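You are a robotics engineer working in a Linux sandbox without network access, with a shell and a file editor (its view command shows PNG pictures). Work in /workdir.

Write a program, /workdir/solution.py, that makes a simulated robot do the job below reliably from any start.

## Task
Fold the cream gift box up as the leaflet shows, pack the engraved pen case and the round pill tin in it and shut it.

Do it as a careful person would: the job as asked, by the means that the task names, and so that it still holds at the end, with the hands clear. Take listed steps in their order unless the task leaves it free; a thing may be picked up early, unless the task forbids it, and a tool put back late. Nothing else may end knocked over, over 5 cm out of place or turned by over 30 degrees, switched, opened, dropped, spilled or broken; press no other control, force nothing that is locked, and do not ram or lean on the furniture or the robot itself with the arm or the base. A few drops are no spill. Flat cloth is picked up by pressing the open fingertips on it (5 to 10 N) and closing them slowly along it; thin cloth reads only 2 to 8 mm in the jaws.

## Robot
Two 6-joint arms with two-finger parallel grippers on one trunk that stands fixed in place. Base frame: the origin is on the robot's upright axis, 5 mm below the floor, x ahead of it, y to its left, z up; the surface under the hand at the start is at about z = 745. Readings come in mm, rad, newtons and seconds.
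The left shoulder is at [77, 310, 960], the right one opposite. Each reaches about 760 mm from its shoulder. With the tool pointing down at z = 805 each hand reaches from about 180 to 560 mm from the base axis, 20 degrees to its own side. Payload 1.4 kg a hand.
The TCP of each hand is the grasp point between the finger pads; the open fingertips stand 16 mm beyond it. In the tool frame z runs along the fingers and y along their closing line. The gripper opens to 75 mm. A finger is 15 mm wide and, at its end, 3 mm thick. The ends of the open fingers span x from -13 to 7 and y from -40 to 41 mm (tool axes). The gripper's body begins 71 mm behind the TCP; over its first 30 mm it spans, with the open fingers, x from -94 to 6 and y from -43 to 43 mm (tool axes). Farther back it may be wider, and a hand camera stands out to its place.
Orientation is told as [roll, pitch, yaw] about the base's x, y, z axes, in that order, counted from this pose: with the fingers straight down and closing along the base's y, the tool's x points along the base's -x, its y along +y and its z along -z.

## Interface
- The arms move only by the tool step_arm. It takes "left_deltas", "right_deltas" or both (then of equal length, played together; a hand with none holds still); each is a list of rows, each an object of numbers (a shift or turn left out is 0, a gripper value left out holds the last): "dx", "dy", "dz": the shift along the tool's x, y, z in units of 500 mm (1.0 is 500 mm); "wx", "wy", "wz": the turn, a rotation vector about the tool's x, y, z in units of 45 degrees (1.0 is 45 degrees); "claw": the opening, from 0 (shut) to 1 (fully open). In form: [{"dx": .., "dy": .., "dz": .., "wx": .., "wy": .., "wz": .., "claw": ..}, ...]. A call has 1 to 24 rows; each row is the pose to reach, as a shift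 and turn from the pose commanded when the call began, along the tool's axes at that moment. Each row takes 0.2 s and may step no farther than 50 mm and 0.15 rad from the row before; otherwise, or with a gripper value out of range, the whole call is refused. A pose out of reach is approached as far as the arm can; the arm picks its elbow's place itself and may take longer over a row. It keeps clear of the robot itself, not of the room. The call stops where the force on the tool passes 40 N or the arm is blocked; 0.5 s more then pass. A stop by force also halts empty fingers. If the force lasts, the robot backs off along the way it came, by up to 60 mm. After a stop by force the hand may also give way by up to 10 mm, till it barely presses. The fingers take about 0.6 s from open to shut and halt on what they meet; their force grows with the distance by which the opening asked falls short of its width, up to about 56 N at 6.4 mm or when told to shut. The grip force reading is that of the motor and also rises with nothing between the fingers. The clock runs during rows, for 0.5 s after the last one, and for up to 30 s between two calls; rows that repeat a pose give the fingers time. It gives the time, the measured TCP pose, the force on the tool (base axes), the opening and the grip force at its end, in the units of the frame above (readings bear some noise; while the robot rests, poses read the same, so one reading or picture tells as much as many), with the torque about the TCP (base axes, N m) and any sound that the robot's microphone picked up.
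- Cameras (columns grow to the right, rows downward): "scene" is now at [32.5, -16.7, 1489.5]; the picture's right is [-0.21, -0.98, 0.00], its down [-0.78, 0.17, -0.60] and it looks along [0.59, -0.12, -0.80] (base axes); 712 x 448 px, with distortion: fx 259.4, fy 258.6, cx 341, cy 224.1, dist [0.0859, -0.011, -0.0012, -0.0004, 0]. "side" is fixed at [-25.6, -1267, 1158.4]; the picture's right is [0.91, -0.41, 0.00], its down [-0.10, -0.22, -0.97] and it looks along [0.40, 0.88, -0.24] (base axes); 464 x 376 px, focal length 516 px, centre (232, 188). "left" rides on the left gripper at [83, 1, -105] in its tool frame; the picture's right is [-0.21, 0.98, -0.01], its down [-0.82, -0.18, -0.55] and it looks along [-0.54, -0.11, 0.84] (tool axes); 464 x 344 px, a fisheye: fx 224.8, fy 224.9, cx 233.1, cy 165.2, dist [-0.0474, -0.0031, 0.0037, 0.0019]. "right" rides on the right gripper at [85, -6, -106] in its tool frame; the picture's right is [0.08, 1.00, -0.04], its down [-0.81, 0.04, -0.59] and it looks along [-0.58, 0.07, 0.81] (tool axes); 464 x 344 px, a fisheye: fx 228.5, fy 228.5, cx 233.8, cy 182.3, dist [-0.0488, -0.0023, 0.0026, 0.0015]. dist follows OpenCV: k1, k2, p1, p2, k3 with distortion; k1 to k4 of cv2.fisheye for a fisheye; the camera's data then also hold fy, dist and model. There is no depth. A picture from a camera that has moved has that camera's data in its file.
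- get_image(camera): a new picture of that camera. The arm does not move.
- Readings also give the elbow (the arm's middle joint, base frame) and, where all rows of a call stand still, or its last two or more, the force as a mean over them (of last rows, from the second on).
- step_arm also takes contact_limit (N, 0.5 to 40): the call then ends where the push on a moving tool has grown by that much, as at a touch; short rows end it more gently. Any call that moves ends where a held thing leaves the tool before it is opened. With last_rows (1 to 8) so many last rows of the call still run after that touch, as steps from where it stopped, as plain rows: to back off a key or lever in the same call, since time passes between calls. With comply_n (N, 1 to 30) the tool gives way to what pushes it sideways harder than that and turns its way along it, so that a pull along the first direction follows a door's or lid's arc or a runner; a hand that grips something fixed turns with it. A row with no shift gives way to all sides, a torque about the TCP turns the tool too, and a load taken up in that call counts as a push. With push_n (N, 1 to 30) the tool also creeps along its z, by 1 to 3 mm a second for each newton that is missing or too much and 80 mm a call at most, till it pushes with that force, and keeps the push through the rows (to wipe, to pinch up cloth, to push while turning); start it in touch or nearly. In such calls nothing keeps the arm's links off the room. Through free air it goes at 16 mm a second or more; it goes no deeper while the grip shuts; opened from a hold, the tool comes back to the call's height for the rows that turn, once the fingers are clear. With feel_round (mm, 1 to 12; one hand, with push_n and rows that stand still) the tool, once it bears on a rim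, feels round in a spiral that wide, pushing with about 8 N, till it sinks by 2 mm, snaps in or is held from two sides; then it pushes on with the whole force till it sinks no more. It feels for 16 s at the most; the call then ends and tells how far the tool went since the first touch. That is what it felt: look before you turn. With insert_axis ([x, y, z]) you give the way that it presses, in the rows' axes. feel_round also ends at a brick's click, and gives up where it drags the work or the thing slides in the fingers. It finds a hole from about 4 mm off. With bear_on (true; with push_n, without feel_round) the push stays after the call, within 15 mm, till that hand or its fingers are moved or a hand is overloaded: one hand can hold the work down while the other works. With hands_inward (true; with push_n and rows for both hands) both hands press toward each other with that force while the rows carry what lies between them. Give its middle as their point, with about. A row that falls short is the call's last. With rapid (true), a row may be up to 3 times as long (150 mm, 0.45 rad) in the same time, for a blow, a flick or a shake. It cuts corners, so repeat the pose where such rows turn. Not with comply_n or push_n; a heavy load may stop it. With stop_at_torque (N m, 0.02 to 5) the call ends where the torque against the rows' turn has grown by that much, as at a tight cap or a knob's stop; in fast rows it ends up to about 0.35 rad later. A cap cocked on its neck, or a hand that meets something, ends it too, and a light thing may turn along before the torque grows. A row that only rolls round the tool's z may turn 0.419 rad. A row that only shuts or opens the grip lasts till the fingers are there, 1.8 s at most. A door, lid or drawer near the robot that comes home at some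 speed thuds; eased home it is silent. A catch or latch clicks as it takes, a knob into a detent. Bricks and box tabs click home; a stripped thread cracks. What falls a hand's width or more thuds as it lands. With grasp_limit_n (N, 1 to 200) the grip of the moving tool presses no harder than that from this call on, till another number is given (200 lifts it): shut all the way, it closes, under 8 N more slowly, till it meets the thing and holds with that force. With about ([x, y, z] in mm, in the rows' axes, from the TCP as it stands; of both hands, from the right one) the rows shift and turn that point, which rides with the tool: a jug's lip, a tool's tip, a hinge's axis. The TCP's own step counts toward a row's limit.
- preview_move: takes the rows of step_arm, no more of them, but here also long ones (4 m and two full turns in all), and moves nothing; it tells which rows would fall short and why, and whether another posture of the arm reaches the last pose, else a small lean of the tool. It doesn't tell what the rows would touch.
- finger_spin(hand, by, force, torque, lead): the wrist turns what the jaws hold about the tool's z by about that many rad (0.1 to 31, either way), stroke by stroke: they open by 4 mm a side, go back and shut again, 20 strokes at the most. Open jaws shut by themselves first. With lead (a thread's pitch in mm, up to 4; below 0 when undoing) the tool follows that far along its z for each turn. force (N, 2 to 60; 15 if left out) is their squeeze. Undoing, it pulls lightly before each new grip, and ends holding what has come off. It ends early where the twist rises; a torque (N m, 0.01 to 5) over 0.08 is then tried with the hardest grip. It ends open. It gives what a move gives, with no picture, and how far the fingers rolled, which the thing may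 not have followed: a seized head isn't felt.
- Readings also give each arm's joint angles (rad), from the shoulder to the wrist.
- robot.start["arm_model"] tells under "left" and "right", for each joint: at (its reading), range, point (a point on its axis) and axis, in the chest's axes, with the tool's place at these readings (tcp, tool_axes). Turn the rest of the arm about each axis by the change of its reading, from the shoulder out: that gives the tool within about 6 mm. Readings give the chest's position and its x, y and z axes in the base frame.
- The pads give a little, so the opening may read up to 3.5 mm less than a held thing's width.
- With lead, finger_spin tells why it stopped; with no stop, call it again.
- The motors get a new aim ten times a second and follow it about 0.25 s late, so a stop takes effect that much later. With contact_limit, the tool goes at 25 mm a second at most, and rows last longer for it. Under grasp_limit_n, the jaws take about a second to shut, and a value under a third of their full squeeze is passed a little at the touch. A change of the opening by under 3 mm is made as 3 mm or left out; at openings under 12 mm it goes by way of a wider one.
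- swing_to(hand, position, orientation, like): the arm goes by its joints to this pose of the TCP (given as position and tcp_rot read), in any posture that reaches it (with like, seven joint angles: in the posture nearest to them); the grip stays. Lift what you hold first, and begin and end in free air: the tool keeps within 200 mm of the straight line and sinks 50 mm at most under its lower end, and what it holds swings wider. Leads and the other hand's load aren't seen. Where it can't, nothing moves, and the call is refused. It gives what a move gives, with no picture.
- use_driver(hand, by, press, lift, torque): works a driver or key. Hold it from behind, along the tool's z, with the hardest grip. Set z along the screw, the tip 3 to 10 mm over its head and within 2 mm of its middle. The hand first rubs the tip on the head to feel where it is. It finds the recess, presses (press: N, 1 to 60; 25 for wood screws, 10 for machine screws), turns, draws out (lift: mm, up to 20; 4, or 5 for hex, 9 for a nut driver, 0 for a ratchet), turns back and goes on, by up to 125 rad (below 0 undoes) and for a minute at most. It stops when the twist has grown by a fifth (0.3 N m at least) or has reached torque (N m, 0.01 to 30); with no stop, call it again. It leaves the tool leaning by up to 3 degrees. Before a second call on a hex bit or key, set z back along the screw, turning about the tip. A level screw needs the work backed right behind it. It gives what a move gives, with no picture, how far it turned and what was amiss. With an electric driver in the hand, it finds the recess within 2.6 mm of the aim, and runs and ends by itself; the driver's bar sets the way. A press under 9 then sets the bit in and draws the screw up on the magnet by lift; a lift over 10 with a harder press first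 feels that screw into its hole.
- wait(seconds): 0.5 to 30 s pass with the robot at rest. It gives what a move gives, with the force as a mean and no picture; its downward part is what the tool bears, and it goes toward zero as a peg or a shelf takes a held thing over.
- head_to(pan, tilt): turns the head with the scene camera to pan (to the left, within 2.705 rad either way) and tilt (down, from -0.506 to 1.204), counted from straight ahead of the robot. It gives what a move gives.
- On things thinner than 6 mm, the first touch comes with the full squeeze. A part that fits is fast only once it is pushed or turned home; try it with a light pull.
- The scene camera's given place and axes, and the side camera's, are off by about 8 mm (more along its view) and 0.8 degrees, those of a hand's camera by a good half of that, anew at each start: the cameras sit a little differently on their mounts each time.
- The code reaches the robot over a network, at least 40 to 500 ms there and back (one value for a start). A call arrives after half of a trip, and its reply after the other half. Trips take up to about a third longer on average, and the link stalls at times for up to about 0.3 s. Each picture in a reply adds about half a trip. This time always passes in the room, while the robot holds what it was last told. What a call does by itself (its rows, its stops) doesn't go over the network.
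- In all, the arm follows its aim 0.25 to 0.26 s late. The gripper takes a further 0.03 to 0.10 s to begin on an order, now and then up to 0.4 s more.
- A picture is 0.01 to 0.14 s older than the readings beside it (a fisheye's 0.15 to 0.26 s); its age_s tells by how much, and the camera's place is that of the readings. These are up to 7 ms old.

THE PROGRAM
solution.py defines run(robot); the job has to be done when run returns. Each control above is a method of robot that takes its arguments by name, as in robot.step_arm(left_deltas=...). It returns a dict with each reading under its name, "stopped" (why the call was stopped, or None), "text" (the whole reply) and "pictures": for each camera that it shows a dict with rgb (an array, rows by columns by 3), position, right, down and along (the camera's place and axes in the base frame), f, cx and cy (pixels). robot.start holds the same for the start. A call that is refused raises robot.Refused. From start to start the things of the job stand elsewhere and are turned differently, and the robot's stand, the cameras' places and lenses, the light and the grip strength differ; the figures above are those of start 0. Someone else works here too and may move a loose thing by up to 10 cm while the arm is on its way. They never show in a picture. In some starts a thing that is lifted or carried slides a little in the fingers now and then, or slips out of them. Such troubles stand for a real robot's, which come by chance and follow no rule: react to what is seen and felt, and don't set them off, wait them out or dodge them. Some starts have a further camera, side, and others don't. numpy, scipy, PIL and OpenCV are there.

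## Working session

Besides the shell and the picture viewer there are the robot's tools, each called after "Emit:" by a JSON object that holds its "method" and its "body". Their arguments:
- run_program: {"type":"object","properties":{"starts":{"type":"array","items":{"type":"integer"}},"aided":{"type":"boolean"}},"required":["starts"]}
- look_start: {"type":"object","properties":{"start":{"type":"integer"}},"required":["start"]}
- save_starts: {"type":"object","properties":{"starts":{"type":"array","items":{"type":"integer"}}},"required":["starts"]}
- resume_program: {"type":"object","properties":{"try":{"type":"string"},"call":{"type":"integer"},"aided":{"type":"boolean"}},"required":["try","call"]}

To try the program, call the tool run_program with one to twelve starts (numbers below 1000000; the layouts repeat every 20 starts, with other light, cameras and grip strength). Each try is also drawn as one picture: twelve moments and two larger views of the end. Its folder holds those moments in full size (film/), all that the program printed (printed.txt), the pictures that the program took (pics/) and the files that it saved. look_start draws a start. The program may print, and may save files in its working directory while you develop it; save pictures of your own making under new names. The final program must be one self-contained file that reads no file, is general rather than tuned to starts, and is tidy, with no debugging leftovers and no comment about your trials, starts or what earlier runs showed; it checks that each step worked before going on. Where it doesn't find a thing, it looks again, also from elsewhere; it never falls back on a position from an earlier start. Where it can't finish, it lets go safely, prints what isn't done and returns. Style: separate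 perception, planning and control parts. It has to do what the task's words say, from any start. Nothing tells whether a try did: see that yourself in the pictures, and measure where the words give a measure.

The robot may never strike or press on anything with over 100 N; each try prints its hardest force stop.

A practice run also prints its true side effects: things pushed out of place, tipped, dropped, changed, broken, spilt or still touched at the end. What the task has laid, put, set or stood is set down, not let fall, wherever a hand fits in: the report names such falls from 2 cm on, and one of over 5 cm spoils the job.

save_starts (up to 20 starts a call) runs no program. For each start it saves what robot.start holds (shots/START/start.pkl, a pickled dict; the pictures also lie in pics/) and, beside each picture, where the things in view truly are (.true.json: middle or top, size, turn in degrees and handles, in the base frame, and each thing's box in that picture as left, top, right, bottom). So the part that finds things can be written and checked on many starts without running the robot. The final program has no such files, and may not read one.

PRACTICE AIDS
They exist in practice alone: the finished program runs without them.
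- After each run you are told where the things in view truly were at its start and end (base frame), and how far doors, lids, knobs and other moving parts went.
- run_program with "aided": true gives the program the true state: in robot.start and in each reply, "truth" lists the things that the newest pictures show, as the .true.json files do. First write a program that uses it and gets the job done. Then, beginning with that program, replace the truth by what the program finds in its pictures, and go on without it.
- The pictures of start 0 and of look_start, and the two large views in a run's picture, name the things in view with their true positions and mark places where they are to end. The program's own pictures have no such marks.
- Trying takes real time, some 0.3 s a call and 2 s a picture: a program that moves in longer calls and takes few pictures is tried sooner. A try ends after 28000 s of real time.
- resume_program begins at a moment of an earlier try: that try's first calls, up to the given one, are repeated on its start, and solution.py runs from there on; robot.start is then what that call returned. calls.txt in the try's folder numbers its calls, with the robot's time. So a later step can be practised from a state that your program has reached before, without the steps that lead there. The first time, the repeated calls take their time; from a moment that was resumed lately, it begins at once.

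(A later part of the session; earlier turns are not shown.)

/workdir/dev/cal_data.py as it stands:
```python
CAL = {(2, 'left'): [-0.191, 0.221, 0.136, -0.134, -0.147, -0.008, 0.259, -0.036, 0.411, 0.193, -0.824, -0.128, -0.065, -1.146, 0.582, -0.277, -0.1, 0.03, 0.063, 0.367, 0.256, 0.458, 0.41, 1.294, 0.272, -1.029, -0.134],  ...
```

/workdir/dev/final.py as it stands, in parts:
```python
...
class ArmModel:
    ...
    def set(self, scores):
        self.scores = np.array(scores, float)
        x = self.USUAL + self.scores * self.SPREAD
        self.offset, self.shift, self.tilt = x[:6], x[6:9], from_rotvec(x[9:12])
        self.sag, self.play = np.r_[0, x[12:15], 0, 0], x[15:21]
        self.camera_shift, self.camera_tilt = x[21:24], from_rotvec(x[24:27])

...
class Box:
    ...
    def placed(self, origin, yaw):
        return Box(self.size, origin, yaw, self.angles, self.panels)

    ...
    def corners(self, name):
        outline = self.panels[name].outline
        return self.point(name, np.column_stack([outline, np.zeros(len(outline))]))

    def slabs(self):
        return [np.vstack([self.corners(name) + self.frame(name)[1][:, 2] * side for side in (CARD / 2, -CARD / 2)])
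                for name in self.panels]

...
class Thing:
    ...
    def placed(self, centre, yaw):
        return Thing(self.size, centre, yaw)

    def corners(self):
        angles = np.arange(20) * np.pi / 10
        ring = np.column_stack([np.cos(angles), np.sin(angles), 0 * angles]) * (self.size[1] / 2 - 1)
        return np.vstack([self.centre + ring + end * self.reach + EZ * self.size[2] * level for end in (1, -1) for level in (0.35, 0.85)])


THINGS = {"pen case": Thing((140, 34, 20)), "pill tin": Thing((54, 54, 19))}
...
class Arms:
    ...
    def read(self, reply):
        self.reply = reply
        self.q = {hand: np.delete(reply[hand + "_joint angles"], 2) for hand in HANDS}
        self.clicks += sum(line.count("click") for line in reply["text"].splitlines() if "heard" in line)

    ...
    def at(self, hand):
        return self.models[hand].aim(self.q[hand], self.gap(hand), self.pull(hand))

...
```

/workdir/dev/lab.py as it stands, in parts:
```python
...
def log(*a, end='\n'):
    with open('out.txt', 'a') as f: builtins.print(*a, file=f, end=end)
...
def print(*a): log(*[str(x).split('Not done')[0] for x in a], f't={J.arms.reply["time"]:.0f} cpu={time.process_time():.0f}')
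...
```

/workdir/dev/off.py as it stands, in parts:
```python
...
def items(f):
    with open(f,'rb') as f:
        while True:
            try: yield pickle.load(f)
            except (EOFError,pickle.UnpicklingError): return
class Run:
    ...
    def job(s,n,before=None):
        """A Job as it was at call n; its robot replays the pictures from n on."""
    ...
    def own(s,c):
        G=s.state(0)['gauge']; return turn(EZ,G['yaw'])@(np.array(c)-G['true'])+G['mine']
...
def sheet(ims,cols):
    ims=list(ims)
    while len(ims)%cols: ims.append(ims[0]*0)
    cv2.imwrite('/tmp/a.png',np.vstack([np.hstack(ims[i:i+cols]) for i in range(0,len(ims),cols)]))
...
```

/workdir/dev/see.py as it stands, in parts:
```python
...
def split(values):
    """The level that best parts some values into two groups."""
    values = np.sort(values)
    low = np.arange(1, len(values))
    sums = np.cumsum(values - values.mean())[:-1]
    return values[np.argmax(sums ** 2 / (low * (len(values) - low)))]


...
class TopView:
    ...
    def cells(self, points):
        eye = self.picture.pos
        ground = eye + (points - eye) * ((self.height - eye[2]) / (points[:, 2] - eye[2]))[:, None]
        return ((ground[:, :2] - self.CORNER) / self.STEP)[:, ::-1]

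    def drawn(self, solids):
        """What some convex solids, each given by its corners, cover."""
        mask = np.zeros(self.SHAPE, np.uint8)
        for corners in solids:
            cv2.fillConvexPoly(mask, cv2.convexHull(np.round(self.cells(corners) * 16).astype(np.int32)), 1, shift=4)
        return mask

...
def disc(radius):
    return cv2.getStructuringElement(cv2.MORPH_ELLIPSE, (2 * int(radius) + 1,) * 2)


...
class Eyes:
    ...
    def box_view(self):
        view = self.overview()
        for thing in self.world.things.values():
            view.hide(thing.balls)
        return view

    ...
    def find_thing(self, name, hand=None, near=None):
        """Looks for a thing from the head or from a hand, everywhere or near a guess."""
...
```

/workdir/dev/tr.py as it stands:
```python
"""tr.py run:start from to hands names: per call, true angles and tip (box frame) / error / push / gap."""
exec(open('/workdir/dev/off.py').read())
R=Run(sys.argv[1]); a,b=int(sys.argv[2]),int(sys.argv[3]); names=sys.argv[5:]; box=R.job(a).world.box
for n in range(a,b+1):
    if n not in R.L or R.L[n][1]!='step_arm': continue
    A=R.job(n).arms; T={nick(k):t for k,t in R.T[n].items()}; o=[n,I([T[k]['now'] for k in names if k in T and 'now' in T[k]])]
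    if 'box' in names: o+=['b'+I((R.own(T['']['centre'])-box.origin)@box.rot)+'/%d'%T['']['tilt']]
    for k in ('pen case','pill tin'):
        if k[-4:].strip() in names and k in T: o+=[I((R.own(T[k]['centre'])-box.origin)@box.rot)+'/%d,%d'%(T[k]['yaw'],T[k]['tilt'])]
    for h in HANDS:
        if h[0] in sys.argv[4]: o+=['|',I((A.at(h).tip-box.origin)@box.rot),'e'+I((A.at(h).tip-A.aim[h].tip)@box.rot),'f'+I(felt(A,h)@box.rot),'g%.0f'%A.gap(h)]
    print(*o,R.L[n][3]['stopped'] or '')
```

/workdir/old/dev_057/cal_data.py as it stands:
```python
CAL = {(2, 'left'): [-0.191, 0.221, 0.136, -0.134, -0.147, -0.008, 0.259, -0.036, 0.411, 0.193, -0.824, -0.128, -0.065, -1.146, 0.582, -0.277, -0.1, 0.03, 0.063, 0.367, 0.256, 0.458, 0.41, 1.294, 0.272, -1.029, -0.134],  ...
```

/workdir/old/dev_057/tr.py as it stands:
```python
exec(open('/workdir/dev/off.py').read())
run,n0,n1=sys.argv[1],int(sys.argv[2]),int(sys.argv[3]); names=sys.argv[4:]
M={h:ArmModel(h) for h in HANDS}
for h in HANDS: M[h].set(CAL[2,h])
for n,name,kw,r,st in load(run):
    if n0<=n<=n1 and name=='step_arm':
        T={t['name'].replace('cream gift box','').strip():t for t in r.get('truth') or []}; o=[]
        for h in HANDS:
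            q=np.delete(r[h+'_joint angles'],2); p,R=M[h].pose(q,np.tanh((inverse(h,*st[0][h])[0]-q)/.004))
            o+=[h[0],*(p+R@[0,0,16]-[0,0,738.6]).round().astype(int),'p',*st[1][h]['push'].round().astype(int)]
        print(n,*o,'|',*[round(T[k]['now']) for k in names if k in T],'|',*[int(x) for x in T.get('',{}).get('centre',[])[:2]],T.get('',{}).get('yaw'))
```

Emit:
{"method": "run_program", "body": {"starts": [2,5,17], "aided": true}}

```text
start 2: the program ran to its end; ended at 1734 s after 646 calls; force stops 5, the hardest at 46 N; side effects: none; picture: runs/060_start2/film.png
truly, at the start (base frame, mm): cream gift box middle [381.0, 112.0, 740.0], turned -168.0 degrees; engraved pen case middle [459.0, -290.0, 749.0], turned 173.0 degrees; cream gift box inside top [381.0, 110.0, 742.0], turned -168.0 degrees; round pill tin middle [393.0, 386.0, 748.0], turned 4.0 degrees; cream gift box wall top middle [354.0, 241.0, 740.0], turned to -0.0 degrees (shut 90.0, open 0.0); cream gift box front wall middle [360.0, 215.0, 740.0], turned to -0.0 degrees (shut 90.0, open 0.0); cream gift box inner wall middle [349.0, 267.0, 740.0], turned to 0.0 degrees (shut 90.0, open 0.0); cream gift box left front ear middle [478.0, 242.0, 740.0], turned to -0.0 degrees (shut 90.0, open 0.0); cream gift box right front ear middle [240.0, 193.0, 740.0], turned to -0.0 degrees (shut 90.0, open 0.0); cream gift box left side middle [500.0, 136.0, 740.0], turned to 0.0 degrees (shut 90.0, open 0.0); cream gift box right side middle [262.0, 88.0, 740.0], turned to 0.0 degrees (shut 90.0, open 0.0); cream gift box back wall middle [402.0, 9.0, 740.0], turned to -0.0 degrees (shut 90.0, open 0.0); cream gift box left back ear middle [521.0, 34.0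, 740.0], turned to 0.0 degrees (shut 90.0, open 0.0); cream gift box right back ear middle [283.0, -15.0, 740.0], turned to 0.0 degrees (shut 90.0, open 0.0); cream gift box lid flap middle [441.0, -182.0, 740.0], turned to 0.0 degrees (shut 90.0, open 0.0); cream gift box lid middle [422.0, -89.0, 740.0], turned to 0.0 degrees (shut 90.0, open 0.0)
truly, at the end (base frame, mm): cream gift box middle [387.0, 89.0, 740.0], turned -171.0 degrees; engraved pen case middle [459.0, -290.0, 749.0], turned 173.0 degrees; cream gift box inside top [387.0, 88.0, 742.0], turned -171.0 degrees; round pill tin middle [393.0, 386.0, 748.0], turned 4.0 degrees; cream gift box inner wall middle [368.0, 204.0, 781.0], turned to 67.3 degrees (shut 90.0, open 0.0); cream gift box wall top middle [366.0, 215.0, 760.0], turned to 36.2 degrees (shut 90.0, open 0.0); cream gift box left front ear middle [446.0, 178.0, 768.0], turned to 90.5 degrees (shut 90.0, open 0.0); cream gift box lid flap middle [435.0, -207.0, 740.0], turned to 0.0 degrees (shut 90.0, open 0.0); cream gift box front wall middle [370.0, 192.0, 748.0], turned to 20.8 degrees (shut 90.0, open 0.0); cream gift box right front ear middle [302.0, 154.0, 769.0], turned to 90.8 degrees (shut 90.0, open 0.0)
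truly, parts that move: cream gift box wall top turns from 90 (shut) to 0 (open) degrees: -0 at the start, -1.8 to 96 on the way, 36.2 at the end; cream gift box front wall turns from 90 (shut) to 0 (open) degrees: -0 at the start, -0.9 to 91.2 on the way, 20.8 at the end; cream gift box inner wall turns from 90 (shut) to 0 (open) degrees: 0 at the start, 0 to 114.3 on the way, 67.3 at the end; cream gift box left front ear turns from 90 (shut) to 0 (open) degrees: -0 at the start, -7.2 to 156.4 on the way, 90.5 at the end; cream gift box right front ear turns from 90 (shut) to 0 (open) degrees: -0 at the start, -5.4 to 157.2 on the way, 90.8 at the end; cream gift box left side turns from 90 (shut) to 0 (open) degrees: 0 at the start, 0 to 137.9 on the way, 80.3 at the end; cream gift box right side turns from 90 (shut) to 0 (open) degrees: 0 at the start, 0 to 137.1 on the way, 78.6 at the end; cream gift box back wall turns from 90 (shut) to 0 (open) degrees: -0 at the start, -0.5 to 0.4 on the way, 0 at the end

start 5: the program ran to its end; ended at 1618 s after 648 calls; force stops 0; side effects: none; picture: runs/060_start5/film.png
truly, at the start (base frame, mm): cream gift box middle [483.0, 115.0, 744.0], turned -178.0 degrees; engraved pen case middle [570.0, -352.0, 753.0], turned -76.0 degrees; cream gift box inside top [483.0, 113.0, 746.0], turned -178.0 degrees; round pill tin middle [433.0, 456.0, 753.0], turned 110.0 degrees; cream gift box right back ear middle [364.0, -2.0, 744.0], turned to 0.0 degrees (shut 90.0, open 0.0); cream gift box right lid wing middle [377.0, -114.0, 744.0], turned to 0.0 degrees (shut 90.0, open 0.0); cream gift box right side middle [361.0, 112.0, 744.0], turned to 0.0 degrees (shut 90.0, open 0.0); cream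 gift box right front ear middle [358.0, 225.0, 744.0], turned to -0.0 degrees (shut 90.0, open 0.0); cream gift box back wall middle [486.0, 1.0, 744.0], turned to -0.0 degrees (shut 90.0, open 0.0); cream gift box lid middle [489.0, -108.0, 744.0], turned to 0.0 degrees (shut 90.0, open 0.0); cream gift box front wall middle [480.0, 229.0, 744.0], turned to -0.0 degrees (shut 90.0, open 0.0); cream gift box wall top middle [479.0, 258.0, 744.0], turned to -0.0 degrees (shut 90.0, open 0.0); cream gift box lid flap middle [492.0, -212.0, 744.0], turned to 0.0 degrees (shut 90.0, open 0.0); cream gift box inner wall middle [478.0, 287.0, 744.0], turned to -0.0 degrees (shut 90.0, open 0.0); cream gift box left lid wing middle [600.0, -108.0, 744.0], turned to 0.0 degrees (shut 90.0, open 0.0); cream gift box left back ear middle [608.0, 5.0, 744.0], turned to 0.0 degrees (shut 90.0, open 0.0)
truly, at the end (base frame, mm): cream gift box middle [377.0, 51.0, 744.0], turned -173.0 degrees; engraved pen case middle [376.0, 11.0, 756.0], turned 7.0 degrees; cream gift box inside top [378.0, 49.0, 746.0], turned -173.0 degrees; round pill tin middle [433.0, 456.0, 753.0], turned 110.0 degrees; cream gift box lid flap middle [411.0, -229.0, 869.0], turned to 55.4 degrees (shut 90.0, open 0.0); cream gift box right lid wing middle [312.0, -158.0, 827.0], turned to 92.8 degrees (shut 90.0, open 0.0); cream gift box lid middle [402.0, -154.0, 808.0], turned to -0.3 degrees (shut 90.0, open 0.0); cream gift box left lid wing middle [489.0, -137.0, 827.0], turned to 98.8 degrees (shut 90.0, open 0.0); cream gift box wall top middle [367.0, 135.0, 797.0], turned to 76.0 degrees (shut 90.0, open 0.0); cream gift box left front ear middle [434.0, 143.0, 771.0], turned to 89.7 degrees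 (shut 90.0, open 0.0)
truly, parts that move: cream gift box right back ear turns from 90 (shut) to 0 (open) degrees: 0 at the start, -11.5 to 156.7 on the way, 89.3 at the end; cream gift box right lid wing turns from 90 (shut) to 0 (open) degrees: 0 at the start, 0 to 163.6 on the way, 92.8 at the end; cream gift box right side turns from 90 (shut) to 0 (open) degrees: 0 at the start, 0 to 140 on the way, 88.5 at the end; cream gift box right front ear turns from 90 (shut) to 0 (open) degrees: -0 at the start, -11.5 to 156.6 on the way, 89.9 at the end; cream gift box back wall turns from 90 (shut) to 0 (open) degrees: -0 at the start, -0.7 to 78.1 on the way, 28.6 at the end; cream gift box lid turns from 90 (shut) to 0 (open) degrees: 0 at the start, -2.2 to 13 on the way, -0.3 at the end; cream gift box front wall turns from 90 (shut) to 0 (open) degrees: -0 at the start, -0.9 to 91.2 on the way, 89.6 at the end; cream gift box wall top turns from 90 (shut) to 0 (open) degrees: -0 at the start, -1.2 to 90.9 on the way, 76 at the end

start 17: the program ran to its end; ended at 1180 s after 505 calls; force stops 1, the hardest at 45 N; side effects: none; picture: runs/060_start17/film.png
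truly, at the start (base frame, mm): cream gift box middle [424.0, 104.0, 737.0], turned 24.0 degrees; engraved pen case middle [435.0, -277.0, 746.0], turned -1.0 degrees; cream gift box inside top [423.0, 106.0, 739.0], turned 24.0 degrees; round pill tin middle [569.0, 345.0, 746.0], turned -81.0 degrees; cream gift box left front ear middle [351.0, -51.0, 737.0], turned to -0.0 degrees (shut 90.0, open 0.0); cream gift box left side middle [305.0, 51.0, 737.0], turned to 0.0 degrees (shut 90.0, open 0.0); cream gift box wall top middle [481.0, -24.0, 737.0], turned to -0.0 degrees (shut 90.0, open 0.0); cream gift box inner wall middle [493.0, -51.0, 737.0], turned to -0.0 degrees (shut 90.0, open 0.0); cream gift box lid flap middle [294.0, 394.0, 737.0], turned to 0.0 degrees (shut 90.0, open 0.0); cream gift box front wall middle [469.0, 3.0, 737.0], turned to -0.0 degrees (shut 90.0, open 0.0); cream gift box left back ear middle [261.0, 152.0, 737.0], turned to 0.0 degrees (shut 90.0, open 0.0); cream gift box lid middle [336.0, 302.0, 737.0], turned to -0.0 degrees (shut 90.0, open 0.0); cream gift box left lid wing middle [225.0, 256.0, 737.0], turned to 0.0 degrees (shut 90.0, open 0.0); cream gift box right lid wing middle [443.0, 354.0, 737.0], turned to 0.0 degrees (shut 90.0, open 0.0); cream gift box back wall middle [379.0, 205.0, 737.0], turned to -0.0 degrees (shut 90.0, open 0.0); cream gift box right front ear middle [588.0, 56.0, 737.0], turned to -0.0 degrees (shut 90.0, open 0.0)
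truly, at the end (base frame, mm): cream gift box middle [391.0, -110.0, 737.0], turned -16.0 degrees; engraved pen case middle [435.0, -277.0, 746.0], turned -1.0 degrees; cream gift box inside top [392.0, -109.0, 739.0], turned -16.0 degrees; round pill tin middle [569.0, 345.0, 746.0], turned -81.0 degrees; cream gift box inner wall middle [358.0, -227.0, 801.0], turned to 36.9 degrees (shut 90.0, open 0.0); cream gift box wall top middle [356.0, -233.0, 773.0], turned to 33.1 degrees (shut 90.0, open 0.0); cream gift box right front ear middle [443.0, -209.0, 768.0], turned to 89.4 degrees (shut 90.0, open 0.0); cream gift box front wall middle [362.0, -212.0, 753.0], turned to 37.0 degrees (shut 90.0, open 0.0); cream gift box left front ear middle [295.0, -169.0, 768.0], turned to 87.1 degrees (shut 90.0, open 0.0); cream gift box lid flap middle [478.0, 195.0, 737.0], turned to 0.0 degrees (shut 90.0, open 0.0)
truly, parts that move: cream gift box left front ear turns from 90 (shut) to 0 (open) degrees: -0 at the start, -17.1 to 156.5 on the way, 87.1 at the end; cream gift box left side turns from 90 (shut) to 0 (open) degrees: 0 at the start, 0 to 142.4 on the way, 81.9 at the end; cream gift box wall top turns from 90 (shut) to 0 (open) degrees: -0 at the start, -3.2 to 87.1 on the way, 33.1 at the end; cream gift box inner wall turns from 90 (shut) to 0 (open) degrees: -0 at the start, -0 to 116.9 on the way, 36.9 at the end; cream gift box lid flap turns from 90 (shut) to 0 (open) degrees: 0 at the start, 0 to 0 on the way, 0 at the end; cream gift box front wall turns from 90 (shut) to 0 (open) degrees: -0 at the start, -0.4 to 91 on the way, 37 at the end; cream gift box left back ear turns from 90 (shut) to 0 (open) degrees: 0 at the start, -17.1 to 156.6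 on the way, 88.8 at the end; cream gift box lid turns from 90 (shut) to 0 (open) degrees: -0 at the start, -0.1 to 0.5 on the way, 0 at the end
```

```bash
cd /workdir/dev && bash out 3
```

```text
== 060_start2
0.93 0.55 cal [197 163.7 46.9] [377.3 115.5 738.8] 12 99496888996776778767877998777 #105 see case [9 -2] see tin [-3 2] 
lift:s+ l25 -> s+=13^37 #125
rais:s+ l14/25 -> s+=81^138~84 #154
lift:s- l16 -> s-=12^37 #171
rais:s- r9/25 -> s-=79^137~71 #197
turn:fe+ l25/25 -> fe+=90^156 #214
[turn:fe->396,91,-2] -> #225
turn:fe- l25/25 -> fe-=91^157 #243
[turn:be+>314,94,5] -> #254
turn:be+ r25/25 -> be+=90^156 #271
[turn:be->392,111,5] -> #282
turn:be- l25/25 -> be-=90^157 #302
lift:inner l16 -> inner=6^24 #319
lift:inner l15 -> inner=11^34 #335
lift:inner l16 -> inner=18^40 #350
raise_front l25/17 -> front=44^87 inner=14^26 #371
crease_top l6/25 -> front=40 top=47^83~52 inner=15~6 #389
curl_inner l24/23 STOP#413(stopped in row 1 (left hand): the held thing ) -> front=52^91~49 top=51^96~97 inner=59^109~10 s-=81^92~75 fe-=87^112 at 384,120,7 #423
curl_inner l23/23 STOP#446(stopped in row 1 (left hand): the force on th) -> front=52^87~48 top=51~98 inner=60~10 s-=80^92~67 fe-=92^129 #456
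curl_inner l23/23 STOP#479(stopped in row 1 (left hand): the force on th) -> front=52^83~48 top=52~97 inner=59~11 s-=81^92~67 #489
curl_inner l23/23 STOP#512(stopped in row 1 (left hand): the force on th) -> front=52^82~48 top=52~96 inner=60~10 s-=81^92~70 #522
curl_inner l24/20 STOP#545(stopped in row 1 (left hand): the force on th) -> front=52^84~48 top=50~93 inner=61~12 s-=79^92~69 #555
curl_inner l23/20 STOP#579(stopped in row 1 (left hand): the force on th) -> front=52^87~46 top=36^55~78 inner=61^76~21 fe+=86^125 s-=79^92~69 #589
curl_inner l23/20 -> front=52^82~44 top=25^38~77 inner=34^62~96 s-=79~69 #613
curl_inner l23/20 -> front=21^52 top=36^79~13 inner=67^114~91 fe+=90^102 s-=79~69 #644
Stopped because the front wall doesn't lock t=1733 cpu=57
== 060_start5
0.98 0.56 cal [191.9 175.7 51.8] [490.6 114.5 742.7] 2 95869898998666789897996888966 #101 see case [7 -0] see tin [-3 1] 
lift:s- l25 -> s-=11^32 #120
rais:s- r25/25 -> s-=81^140~77 #146
[lift:s+>396,91,-2] -> s-=77 #158
lift:s+ l25 -> s+=14^39 #177
rais:s+ l12/25 -> s+=82^140~85 #210
turn:fe+ l25/25 -> fe+=90^156 #227
turn:fe- l25/25 -> s-=81 fe-=90^157 #245
[turn:be+>374,10,1] -> #257
turn:be+ r25/25 -> be+=90^156 #274
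turn:be- r9/25 -> be-=90^157 #292
lift:inner l18 -> inner=9^25~4 #307
lift:inner l18 -> inner=16^36~10 #322
raise_front l25/13 -> front=45^88~41 inner=12^24~16 #343
[crease_top>423,67,-4] -> #355
crease_top l7/25 -> front=38 top=52^91~57 inner=12~5 s-=80~74 #371
curl_inner l21/18 STOP#403(stopped in row 1 (left hand): the held thing ) -> front=90 top=75^86~79 inner=104~100 s+=88 s-=88 #413
lift:w+ r25 -> w+=16^40 #431
[lift:w->438,82,4] -> #443
lift:w- r25 -> w-=14^33 #460
lift:flap r25 -> flap=16^36 #477
raise_back r25/21 -> back=22^78 #502
[fold:w+>390,73,-14] -> #514
fold:w+ r18/20 -> w+=99^172 #542
[fold:w->388,49,7] -> #554
fold:w- r25/25 -> back=28 w-=13^31 #575
fold:w- r25/23 -> w-=93^164 #601
fold:flap r25/25 -> flap=55^101~59 #620
shut r25/25 see case [7 -0] <pen case>550,-355> see case/r [3 -28] see case [7 -1] -> #633
<pen case>389,13> see case/r [9 -1] see case NO see case [310 686] -> #646
Stopped because the pen case is out of reach t=1618 cpu=57
== 060_start17
0.56 0.77 cal [207.2 168.4 53.5] [427.9 104.2 736.4] 204 76567764974756655866889697957 #100 see case [1 -7] see tin [1 -1] 
lift:s+ l25 -> s+=15^36 #120
rais:s+ r25/25 -> s+=81^142 fe+=-5~0 be+=-5~0 #146
lift:s- l16 -> s-=15^36 #164
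rais:s- l25/25 -> s-=80^137 #195
turn:fe+ r25/25 -> fe+=89^156 #214
[turn:fe->372,-31,185] -> #225
turn:fe- r25/25 -> fe-=90^157 #243
[turn:be+>362,-1,173] -> #255
turn:be+ l24/25 -> be+=90^157 #273
turn:be- l25/25 -> be-=89^156 #291
lift:inner r17 -> inner=10^26 #306
lift:inner r17 -> inner=17^37~12 #321
raise_front r15/17 -> front=45^85 inner=14^25 #342
[crease_top>399,-94,164] -> fe-=89~94 #353
[crease_top>none] crease_top r2/25 MOVED? 7 -> front=37 top=49^87 inner=15~7 #369
curl_inner r14/16 MOVED? 9 -> #375
curl_inner r13/16 MOVED? 9 STOP#407(stopped in row 1 (right hand): the held thing) -> front=52^91~49 top=46^77~95 inner=63^117~9 s+=82^92~77 at 395,-111,164 #417
curl_inner r14/16 MOVED? 11 -> #423
curl_inner r14/16 MOVED? 10 -> #429
curl_inner r14/16 MOVED? 10 -> #435
curl_inner r24/16 MOVED? 9 STOP#459(stopped in row 1 (right hand): the force on t) -> front=52^90~45 top=28^47~77 inner=64^107~18 s+=82^91~77 #469
curl_inner r24/16 MOVED? 8 STOP#487(stopped in row 1 (right hand): the held thing) -> front=37^61~18 top=33^53~81 inner=37^66~92 s+=82~78 #497
raise_front r8/11 MOVED? 12 -> #503
Stopped because the front wall doesn't lock t=1180 cpu=45
```

```bash
cd /workdir/dev && python tr.py 060:5 388 406 l front top inner fe+ fe- s+ s- box | cut -c1-110; echo;  python tr.py 060:2 400 415 l front top inner fe+ fe- s+ s- box| cut -c1-110; echo; python tr.py 060:17 392 409 r front top inner fe+ fe- s+ s- box| cut -c1-110; python - <<'E'
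exec(open('/workdir/dev/off.py').read())
for r in ('060:5','060:2','060:17'):
  R=Run(r); print([(n,l[:50]) for n,e in R.L.items() for l in e[3].get('text','').split('\n') if 'click' in l or 'sound' in l or 'thud' in l], R.S[min(R.S)]['box'][0])
E
```

```text
388 91,72,30,108,118,90,92 b1,0,0/0 | 0,80,45 e0,-8,9 f3,5,-12 g67 
389 91,71,31,108,117,90,92 b1,0,0/0 | 0,80,44 e0,-8,9 f3,6,-14 g67 
390 91,71,33,108,116,90,92 b1,0,0/0 | 1,81,44 e1,-7,10 f3,7,-15 g67 
391 91,70,35,107,115,90,92 b1,0,0/0 | 1,82,43 e1,-6,9 f2,8,-16 g67 
392 90,69,37,107,114,90,92 b1,0,0/0 | 0,83,43 e0,-6,9 f3,9,-18 g67 
393 90,66,42,105,113,90,92 b1,0,0/0 | 1,84,41 e1,-6,8 f3,10,-18 g68 
394 91,61,50,95,111,86,92 b1,0,0/0 | 0,85,39 e0,-6,8 f2,12,-18 g68 
395 91,55,60,95,109,85,92 b1,0,0/0 | 0,87,37 e0,-4,6 f1,13,-16 g68 
396 91,50,70,95,106,85,92 b1,0,0/0 | 0,89,35 e0,-2,4 f0,14,-15 g68 
397 89,86,79,90,90,89,89 b1,1,0/0 | -2,108,15 e-2,17,-16 f-6,12,0 g68 
398 89,86,77,90,90,89,89 b2,5,0/0 | -6,87,3 e-6,13,-28 f-7,1,0 g31 
399 89,86,77,90,90,89,89 b2,5,0/0 | -6,84,2 e-6,9,-24 f-6,1,-3 g28 
400 89,86,77,90,90,89,89 b2,5,0/0 | -5,83,2 e-5,5,-21 f-5,1,-5 g24 
401 89,75,95,90,90,88,88 b2,5,0/0 | -6,87,1 e-6,7,-19 f-5,1,-6 g20 
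402 90,73,98,90,90,88,88 b2,5,0/0 | -5,88,1 e-5,6,-18 f-4,1,-8 g17 
403 90,74,106,90,90,88,88 b2,5,0/0 | -5,90,2 e-5,5,-16 f-4,1,-8 g9 stopped in row 1 (left hand): the held thin
404 90,74,104,90,90,88,88 b2,5,0/0 | -5,91,2 e1,2,1 f0,0,-1 g25 
405 90,75,104,90,90,88,88 b2,5,0/0 | -16,88,90 e-2,-1,0 f1,0,-1 g25 
406 90,75,104,90,90,88,88 b2,5,0/0 | -16,88,90 e-2,-1,0 f1,0,-1 g25 

400 85,64,27,102,106,83,83 b1,0,0/0 | -2,84,55 e-2,0,4 f4,-1,-9 g66 
401 90,69,30,107,112,88,88 b1,0,0/0 | -3,78,47 e-3,-4,3 f2,0,-6 g66 
402 91,73,32,107,112,90,92 b1,0,0/0 | -2,79,41 e-2,-6,6 f4,1,-10 g66 
403 91,72,33,107,111,91,92 b1,0,0/0 | -2,79,40 e-2,-7,8 f5,1,-13 g66 
404 91,72,34,107,110,91,92 b1,0,0/0 | -2,80,40 e-2,-7,9 f5,2,-15 g66 
405 91,72,37,106,110,91,92 b1,1,0/0 | -2,80,38 e-2,-7,8 f5,4,-15 g66 
406 91,71,39,106,108,91,92 b1,1,0/0 | -2,82,37 e-2,-7,8 f4,5,-16 g67 
407 91,70,42,105,107,91,92 b1,1,0/0 | -2,82,36 e-2,-6,7 f4,6,-14 g67 
408 90,69,47,99,105,89,92 b1,1,0/0 | -2,84,35 e-2,-5,6 f3,6,-12 g66 
409 89,92,60,90,90,89,89 b1,1,0/0 | -7,73,14 e-7,3,-15 f-3,2,0 g28 
410 90,96,61,90,90,90,90 b1,1,0/0 | -7,73,12 e-7,2,-13 f-3,1,-1 g24 
411 89,92,68,90,90,89,89 b1,1,0/0 | -8,73,12 e-8,1,-11 f-1,1,-5 g22 
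412 89,81,85,90,90,89,89 b1,1,0/0 | -10,75,6 e-10,1,-14 f-2,2,-2 g19 
413 90,70,109,90,90,88,88 b1,1,0/0 | -14,80,3 e-14,3,-16 f-1,2,-1 g14 stopped in row 1 (left hand): the held t
414 90,70,108,90,90,88,88 b2,-2,0/0 | -14,86,2 e0,5,0 f1,-1,-1 g30 
415 52,51,59,88,87,81,81 b-3,14,0/0 | -20,83,91 e0,3,-1 f-1,0,1 g31 

392 85,76,32,107,110,91,92 b0,-2,0/0 | -1,77,45 e-1,-6,9 f-1,2,-13 g66 
393 85,75,33,107,110,91,92 b0,-2,0/0 | -2,78,44 e-2,-6,10 f-1,3,-15 g66 
394 85,75,34,107,109,91,92 b0,-2,0/0 | -1,79,43 e-1,-6,9 f-1,4,-16 g66 
395 85,74,35,106,108,92,92 b0,-2,0/0 | -1,79,43 e-1,-6,10 f-2,6,-18 g66 
396 85,72,38,106,108,92,92 b-1,-1,0/0 | 0,80,42 e0,-5,9 f-1,7,-18 g66 
397 85,70,41,106,107,92,92 b-1,-1,0/0 | -1,81,41 e-1,-4,9 f-1,8,-19 g66 
398 85,67,46,105,106,92,92 b-1,-1,0/0 | 0,82,39 e0,-4,8 f-2,10,-19 g66 
399 86,63,52,105,105,92,92 b-1,-1,0/0 | 1,83,38 e1,-4,7 f-1,11,-19 g67 
400 86,57,60,105,105,92,92 b-1,-1,0/0 | 1,84,36 e1,-2,5 f-1,12,-18 g67 
401 87,52,67,105,105,92,92 b-1,-1,0/0 | 1,84,35 e1,-2,4 f-1,12,-17 g66 
402 88,48,73,104,105,92,92 b-1,-1,0/0 | 0,84,35 e0,-2,4 f-1,12,-18 g67 
403 91,28,98,103,103,92,92 b-1,-1,0/0 | 0,68,34 e0,-1,3 f-1,-1,-24 g37 
404 91,22,109,100,100,92,92 b-1,-1,0/0 | 2,71,32 e2,0,6 f-2,-3,-27 g33 
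405 91,23,112,99,99,92,92 b-1,-1,0/0 | 1,74,32 e1,1,9 f-2,-3,-30 g30 
406 91,22,117,97,97,92,92 b-1,-1,0/0 | 1,75,32 e1,0,12 f-3,-4,-33 g26 
407 90,70,109,90,90,90,89 b-1,0,0/0 | 8,85,3 e8,7,-16 f0,1,-12 g15 stopped in row 1 (right hand): the held thi
408 90,69,109,90,90,89,89 b-1,-1,0/0 | 8,92,2 e-1,6,0 f0,-1,-2 g31 
409 52,46,63,88,88,82,81 b-3,19,0/0 | 4,91,89 e-3,6,-4 f1,0,4 g31 
[] [191.9 175.7  51.8]
[] [197.  163.7  46.9]
[] [207.2 168.4  53.5]
```

```bash
cd /workdir/dev && python - <<'E'
exec(open('/workdir/dev/off.py').read())
R=Run('060:5'); e=R.L[403][3]; print([k for k in e if 'left' not in k and 'right' not in k]); print(e['text'][:330])
for r in ('060:5','060:2','060:17'):
  R=Run(r); k0=set(R.L[0][3])|set(R.L[200][3]); print([(n,k,e[3][k]) for n,e in R.L.items() for k in e[3] if k not in k0][:5])
E
grep -rh -B3 -A3 "click" ../runs/05[0-4]*/out.txt ../runs/05[0-4]*/printed.txt 2>/dev/null| cut -c1-220 | head -24
```

```text
['stopped', 'text', 'time', 'chest position', 'chest axes', 'head pan, tilt', 'truth', 'pictures']
time: 995.6
left_position: [408.9, 157.1, 760.2]
left_tcp_rot: [0.012, -0.188, -0.105]
left_ft_force: [0.7, 0.2, 0.8]
left_torque: [-0.06, 0.03, -0.04]
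left_finger_gap: 9.2
left_grip_force: 7.5
left_joint angles: [0.386, 0.667, 0.0, 1.847, 0.452, 1.635, 0.278]
left_elbow: [230.1, 230.9, 1168.0]
right_position: [417.5, 53.1, 758.
[(6, 'left_mean force', [0.48, -0.73, -1.28]), (6, 'right_mean force', [-0.48, 0.85, -2.55]), (7, 'taken', ''), (10, 'taken', ''), (13, 'taken', '')]
[(1, "left joints allow a turn about the tool's z of", [2.094, -2.094]), (6, 'left_mean force', [0.1, -0.94, -1.39]), (6, 'right_mean force', [2.33, -1.14, 2.57]), (7, 'taken', ''), (8, "left joints allow a turn about the tool's z of", [2.618, -1.571])]
[(1, "left joints allow a turn about the tool's z of", [2.094, -2.094]), (6, 'left_mean force', [-0.31, 0.28, -1.39]), (6, 'right_mean force', [1.01, 0.62, -0.31]), (7, 'taken', ''), (8, "left joints allow a turn about the tool's z of", [1.571, -2.618])]
```

```bash
cd /workdir && grep -la "click" runs/0[3-5]*/* 2>/dev/null | head; python - <<'E'
import pickle,glob
exec(open('/workdir/dev/off.py').read())
for f in sorted(glob.glob('/workdir/runs/0[3-5]*/log.pkl')):
    if b'click' not in open(f,'rb').read(): continue
    L=list(items(f)); print(f[14:24])
    for i,e in enumerate(L):
        r=[x for x in e if isinstance(x,dict) and 'text' in x][0]
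        if 'click' in r['text']:
            print([l for l in r['text'].split('\n') if 'click' in l])
            for e2 in L[max(i-3,0):i+3]:
                r=[x for x in e2 if isinstance(x,dict) and 'text' in x][0]; T={t['name'][15:]:t.get('now') for t in r.get('truth') or []}
                print('  ',e2[0],[T.get(k) for k in('front wall','wall top','inner wall')],r.get('left_finger_gap'),r.get('left_grip_force'),r.get('left_position'),str(r.get('stopped'))[:30])
E
```

```text
runs/030_start2/solution.py
runs/031_start2/solution.py
runs/032_start2/solution.py
runs/033_start2/solution.py
runs/034_start2/solution.py
runs/035_start2/solution.py
runs/036_start2/solution.py
runs/037_start2/solution.py
runs/038_start2/solution.py
runs/039_start2/solution.py
040_start2
['heard: click, click']
   332 [90.5, 56.8, 120.1] 10.2 4.9 [383.8, 162.0, 776.0] None
   333 [90.2, 61.6, 115.9] 10.9 2.8 [383.8, 162.6, 775.6] None
   334 [90.0, 68.3, 111.0] 10.9 2.8 [383.9, 163.7, 775.1] None
   335 [89.6, 80.3, 100.1] 10.9 3.7 [383.9, 164.4, 774.9] None
   336 [89.6, 80.3, 100.1] 10.9 3.5 [384.0, 164.6, 774.8] None
   337 [89.6, 80.9, 99.6] 11.2 4.7 [384.0, 165.2, 774.9] None
051_start2
['heard: click, click']
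   337 [90.2, 97.1, 59.3] 22.8 13.3 [351.2, 121.1, 770.1] None
   338 [90.3, 91.1, 67.8] 21.1 29.6 [350.9, 121.6, 770.1] None
   339 [89.7, 81.6, 82.8] 17.7 32.4 [350.8, 123.4, 769.8] None
   340 [89.5, 81.0, 98.0] 10.2 0.6 [347.2, 126.4, 761.2] stopped in row 1 (left hand): 
052_start2
['heard: click, click']
   340 [89.5, 81.0, 98.0] 10.2 1.0 [347.4, 126.4, 761.2] stopped in row 1 (left hand): 
   341 [89.4, 81.4, 97.6] 29.6 0.1 [354.3, 121.8, 762.2] None
   342 [89.4, 81.4, 97.6] 29.6 0.0 [354.3, 121.8, 762.2] None
053_start2
['heard: click, click']
   340 [89.5, 81.0, 98.0] 10.2 1.0 [347.4, 126.4, 761.2] stopped in row 1 (left hand): 
   341 [89.4, 81.4, 97.6] 29.6 0.1 [354.3, 121.8, 762.2] None
   342 [89.4, 81.4, 97.6] 29.6 0.0 [354.3, 121.8, 762.2] None
054_start2
058_start2
059_start2
```

```bash
cd /workdir && tail -42 runs/040_start2/solution.py | cut -c1-210; tail -12 runs/040_start2/out.txt 2>/dev/null | cut -c1-170; python - <<'E'
exec(open('/workdir/dev/off.py').read())
R=Run('060:2'); print(R.L[413][3]['stopped'])
E
```

```text
    for k in range(3):
        if Hn.box.angles[name] < need: try_roll(name, top)
    assert Hn.box.angles[name] >= need
def why(ss):
    ok = sorted([s for s in ss if P.rate(s, -150)], key=lambda s: -s.margin)
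    for s in ok[:3]: print('why', s.hand, round(s.margin), s.why, 'reach', [round(P.reach(s.hand, a)[2]) for a in s.aims], 'room', [(round(P.room(arm_balls(s.hand, P.reach(s.hand, a)[0], a.gap), b, s.touch)), P
def do(op, works, hs):
    works, hs = list(works), list(hs)
    if not P.pair(works, hs): why(works); why(hs)
    w, h, m = P.pair(works, hs); desc(w, h)
    Hn.begin(w, h); op(w); Hn.box = truebox(); Hn.end(w, h); look()
def do_wall(name, spots):
    b = Hn.box; c = course(b, name, [{name: 75}, {name: 144}])
    do(Hn.push, hooks(c, name, (20, -20, 50, -50)), holds([b, c[-1]], spots, 22)); assert Hn.box.angles[name] > 60
def try_roll(name, top):
    b = Hn.box; s = P.ranked(rolls(b, name, top))[0]; desc(s)
    try: Hn.roll(s, b.panels[name].length)
    except Stopped as e: print(robot.n, str(e)[:30], *Hn.o); Hn.recover()
    Hn.box = truebox(); Hn.park(); look()
def presses(box, hand):
    axes = box.rot
    for along, lean, cant, spin in product((-35, -50, -65), (0, 15, 30, 45), (0, -15, -30, -45), (0, 45, -45, 90, -90, 135, -135)):
        rot = axes @ tilt(EY, cant) @ tilt(EX, lean) @ tilt(EZ, spin) @ TOOL_DOWN
        down = Aim(box.point('top', [STRIP / 2, 0, -CARD / 2]) + axes[:, 0] * along, rot, 0, -30 * EZ)
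        yield Stroke(hand, [(Aim(down.tip + 40 * EZ, rot), box), (down, box)], ('front', 'top', 'inner', 'front ear+', 'front ear-'), lean / 10 + abs(cant) / 10 + 3 * (spin % 180 == 0))
def run(rob):
    setup(rob, 2, (196, 163, 47), 738.6); b = Hn.box
    r = A.aim['right']; A.move({'right': [r.but(push=0 * EZ), r.but(push=0 * EZ).moved(60 * EZ - 30 * r.rot[:, 2])]}); show('free', ['left'])
    home = b.folded(dict(front=90, top=90, inner=90)); Hn.box = home
    P.things['arm'] = arm_balls('left', A.q['left'], 12)
    why(list(presses(home, 'right'))); s = P.ranked(presses(home, 'right'))[0]; desc(s); del P.things['arm']
    Hn.go('right', s.aims[0]); A.move({'right': s.aims[1].but(push=0 * EZ).moved(4 * EZ)}, step=8)
    for f, g in ((4, 0), (10, 0), (10, 12), (14, 12), (18, 12), (22, 12), (26, 12), (30, 12), (33, 12), (30, 0), (30, 15), (30, 0)):
        try: A.move({'right': s.aims[1].but(push=-f * EZ), 'left': A.aim['left'].but(gap=g, push=0 * EZ)}, rest=3)
        except Stopped as e: print(e)
        show((f, g), ['right', 'left'])
    A.move({'right': [s.aims[1].but(push=0 * EZ), s.aims[0]]}); show('up')
    A.move({'left': [A.aim['left'].but(gap=40)] * 3}); show('open')
    A.move({'left': A.aim['left'].moved(70 * EZ)}); look()
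RESUME = b'\x80\x04\x95|\x04\x00\x00\x00\x00\x00\x00}\x94(\x8c\x04left\x94\x8c\x16numpy._core.multiarray\x94\x8c\x0c_reconstruct\x94\x93\x94\x8c\x05numpy\x94\x8c\x07ndarray\x94\x93\x94K\x00\x85\x94C\x01b\x94\x8
RESUME_T = [{'name': 'cream gift box', 'centre': [395.0, 84.0, 740.0], 'size': [196.0, 163.0, 3.0], 'yaw': -175.0, 'tilt': 0, 'foot_top_z': [739.0, 742.0]}, {'name': 'engraved pen case', 'centre': [459.0, -290.
RESUME_N = 325
(14, 12) #332  | r e[-1.9  2.8 -0.2] f[ -1.1  -2.7 -15.3] g0.0/45 | l e[-1.8  5.1  1.1] f[ 1.6 -1.5 -3.9] g10.2/5
(18, 12) #333 inner=116 top=62 box=(396,86,743,5,2) | r e[-3.5  4.6 -1.8] f[ -1.4  -3.9 -19.8] g0.0/45 | l e[-1.9  6.5  0.7] f[ 1.5 -1.6 -3.3] g10.9/3
(22, 12) #334 inner=111 top=68 box=(396,86,745,5,3) | r e[-4.3  4.8 -3.7] f[ -2.   -5.2 -24.3] g0.0/46 | l e[-1.3  8.   0.3] f[ 1.5 -1.8 -3.3] g10.9/3
(26, 12) #335 inner=100 top=80 | r e[-6.8  4.8 -8.2] f[ -2.1  -6.1 -28.1] g0.0/45 | l e[-0.7  9.3  0.3] f[ 1.4 -1.9 -3.5] g10.9/4 heard: click, click
(30, 12) #336  | r e[ -8.1   3.6 -13.1] f[ -2.2  -6.4 -31.9] g0.0/45 | l e[-0.7  9.3  0.3] f[ 1.4 -1.9 -3.5] g10.9/4
(33, 12) #337 box=(396,88,747,5,5) | r e[ -7.4   3.9 -14.3] f[ -2.3  -6.6 -35.2] g0.0/45 | l e[-0.4 10.   0.3] f[ 1.3 -2.  -3.6] g11.2/5
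(30, 0) #338 box=(396,90,740,4,0) | r e[ -4.3   3.3 -13. ] f[ -2.4  -6.  -32.7] g0.0/45 | l e[0.4 9.9 0.1] f[ 1.2 -2.  -3.4] g8.8/59
(30, 15) #339 top=78 box=(395,92,740,4,0) | r e[  2.7 -14.7 -52.1] f[ -5.2  -8.7 -25.1] g0.0/46 | l e[ 0.4 13.7  0.6] f[ 1.6 -2.9 -4.7] g14.6/0
(30, 0) #340 inner=103 | r e[  1.9 -14.1 -52.3] f[ -5.2  -9.2 -24.6] g0.0/45 | l e[ 0.5 12.7  0.6] f[ 1.5 -2.7 -4.5] g8.5/58
up #341 
open #342 top=75
look #344 
stopped in row 1 (left hand): the held thing left the tool; the commanded pose is now the measured one
```

```bash
cd /workdir/dev && cat > /tmp/v.py <<'E'
exec(open('/workdir/dev/off.py').read())
def crop(v,c,mark=None,things=()):
    im=v.rgb.copy(); im[~v.shown]*=.45
    if mark is not None: im[mark]=(0,255,0)
    im=cv2.resize(np.clip(im,0,255).astype(np.uint8),None,fx=2,fy=2)
    for t,col in zip(things,((0,255,0),(0,255,255))): cv2.polylines(im,[cv2.convexHull(np.round(v.cells(t.corners())*2+.5).astype(np.int32))],True,col,1)
    im=cv2.copyMakeBorder(im,150,150,200,200,cv2.BORDER_CONSTANT); x,y=(v.cells(np.array([c]))[0]*2).astype(int); return im[y:y+300,x:x+400][::-1,::-1,::-1]
R=Run('060:17'); n=[k for k in range(418,423) if R.L[k][1]=='get_image'][0]; J=R.job(n); v=J.eyes.box_view(); b=J.world.box
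ims=[crop(v,b.origin+[0,60,0],(cv2.erode(v.drawn(b.slabs()), disc(1)) > 0) & (v.vote < -0.5) & (v.rgb.sum(-1) > 0.5 * v.picture.table.sum()))]
R=Run('060:5'); _s=search_thing
def search_thing(v,*a):
    global V,SC; V=v; r=_s(v,*a); SC=r; return r
for n in [k for k in range(621,647) if R.L[k][1]=='get_image' and R.L[k][2]['camera']=='right']+[644]:
    J=R.job(n,620); T=R.T[n]['pen case']; t=THINGS['pen case'].placed([*R.own(T['centre'])[:2],J.eyes.height],np.radians(T['yaw']))
    J.eyes.find_thing('pen case','right' if n!=644 else None,t); ims.append(crop(V,t.centre,None,[t,SC[0]])); print(n,SC[1],J.arms.at('right').tip)
sheet(ims,4)
E
python /tmp/v.py; sed -n 2,8p /tmp/v.py >> off.py
```

```text
624 0.53257036 [ 584.2 -354.1  824.1]
635 0.85564667 [ 519.6 -356.6  816.2]
644 0.15554331 [ 409.  -413.4 1123.8]
```

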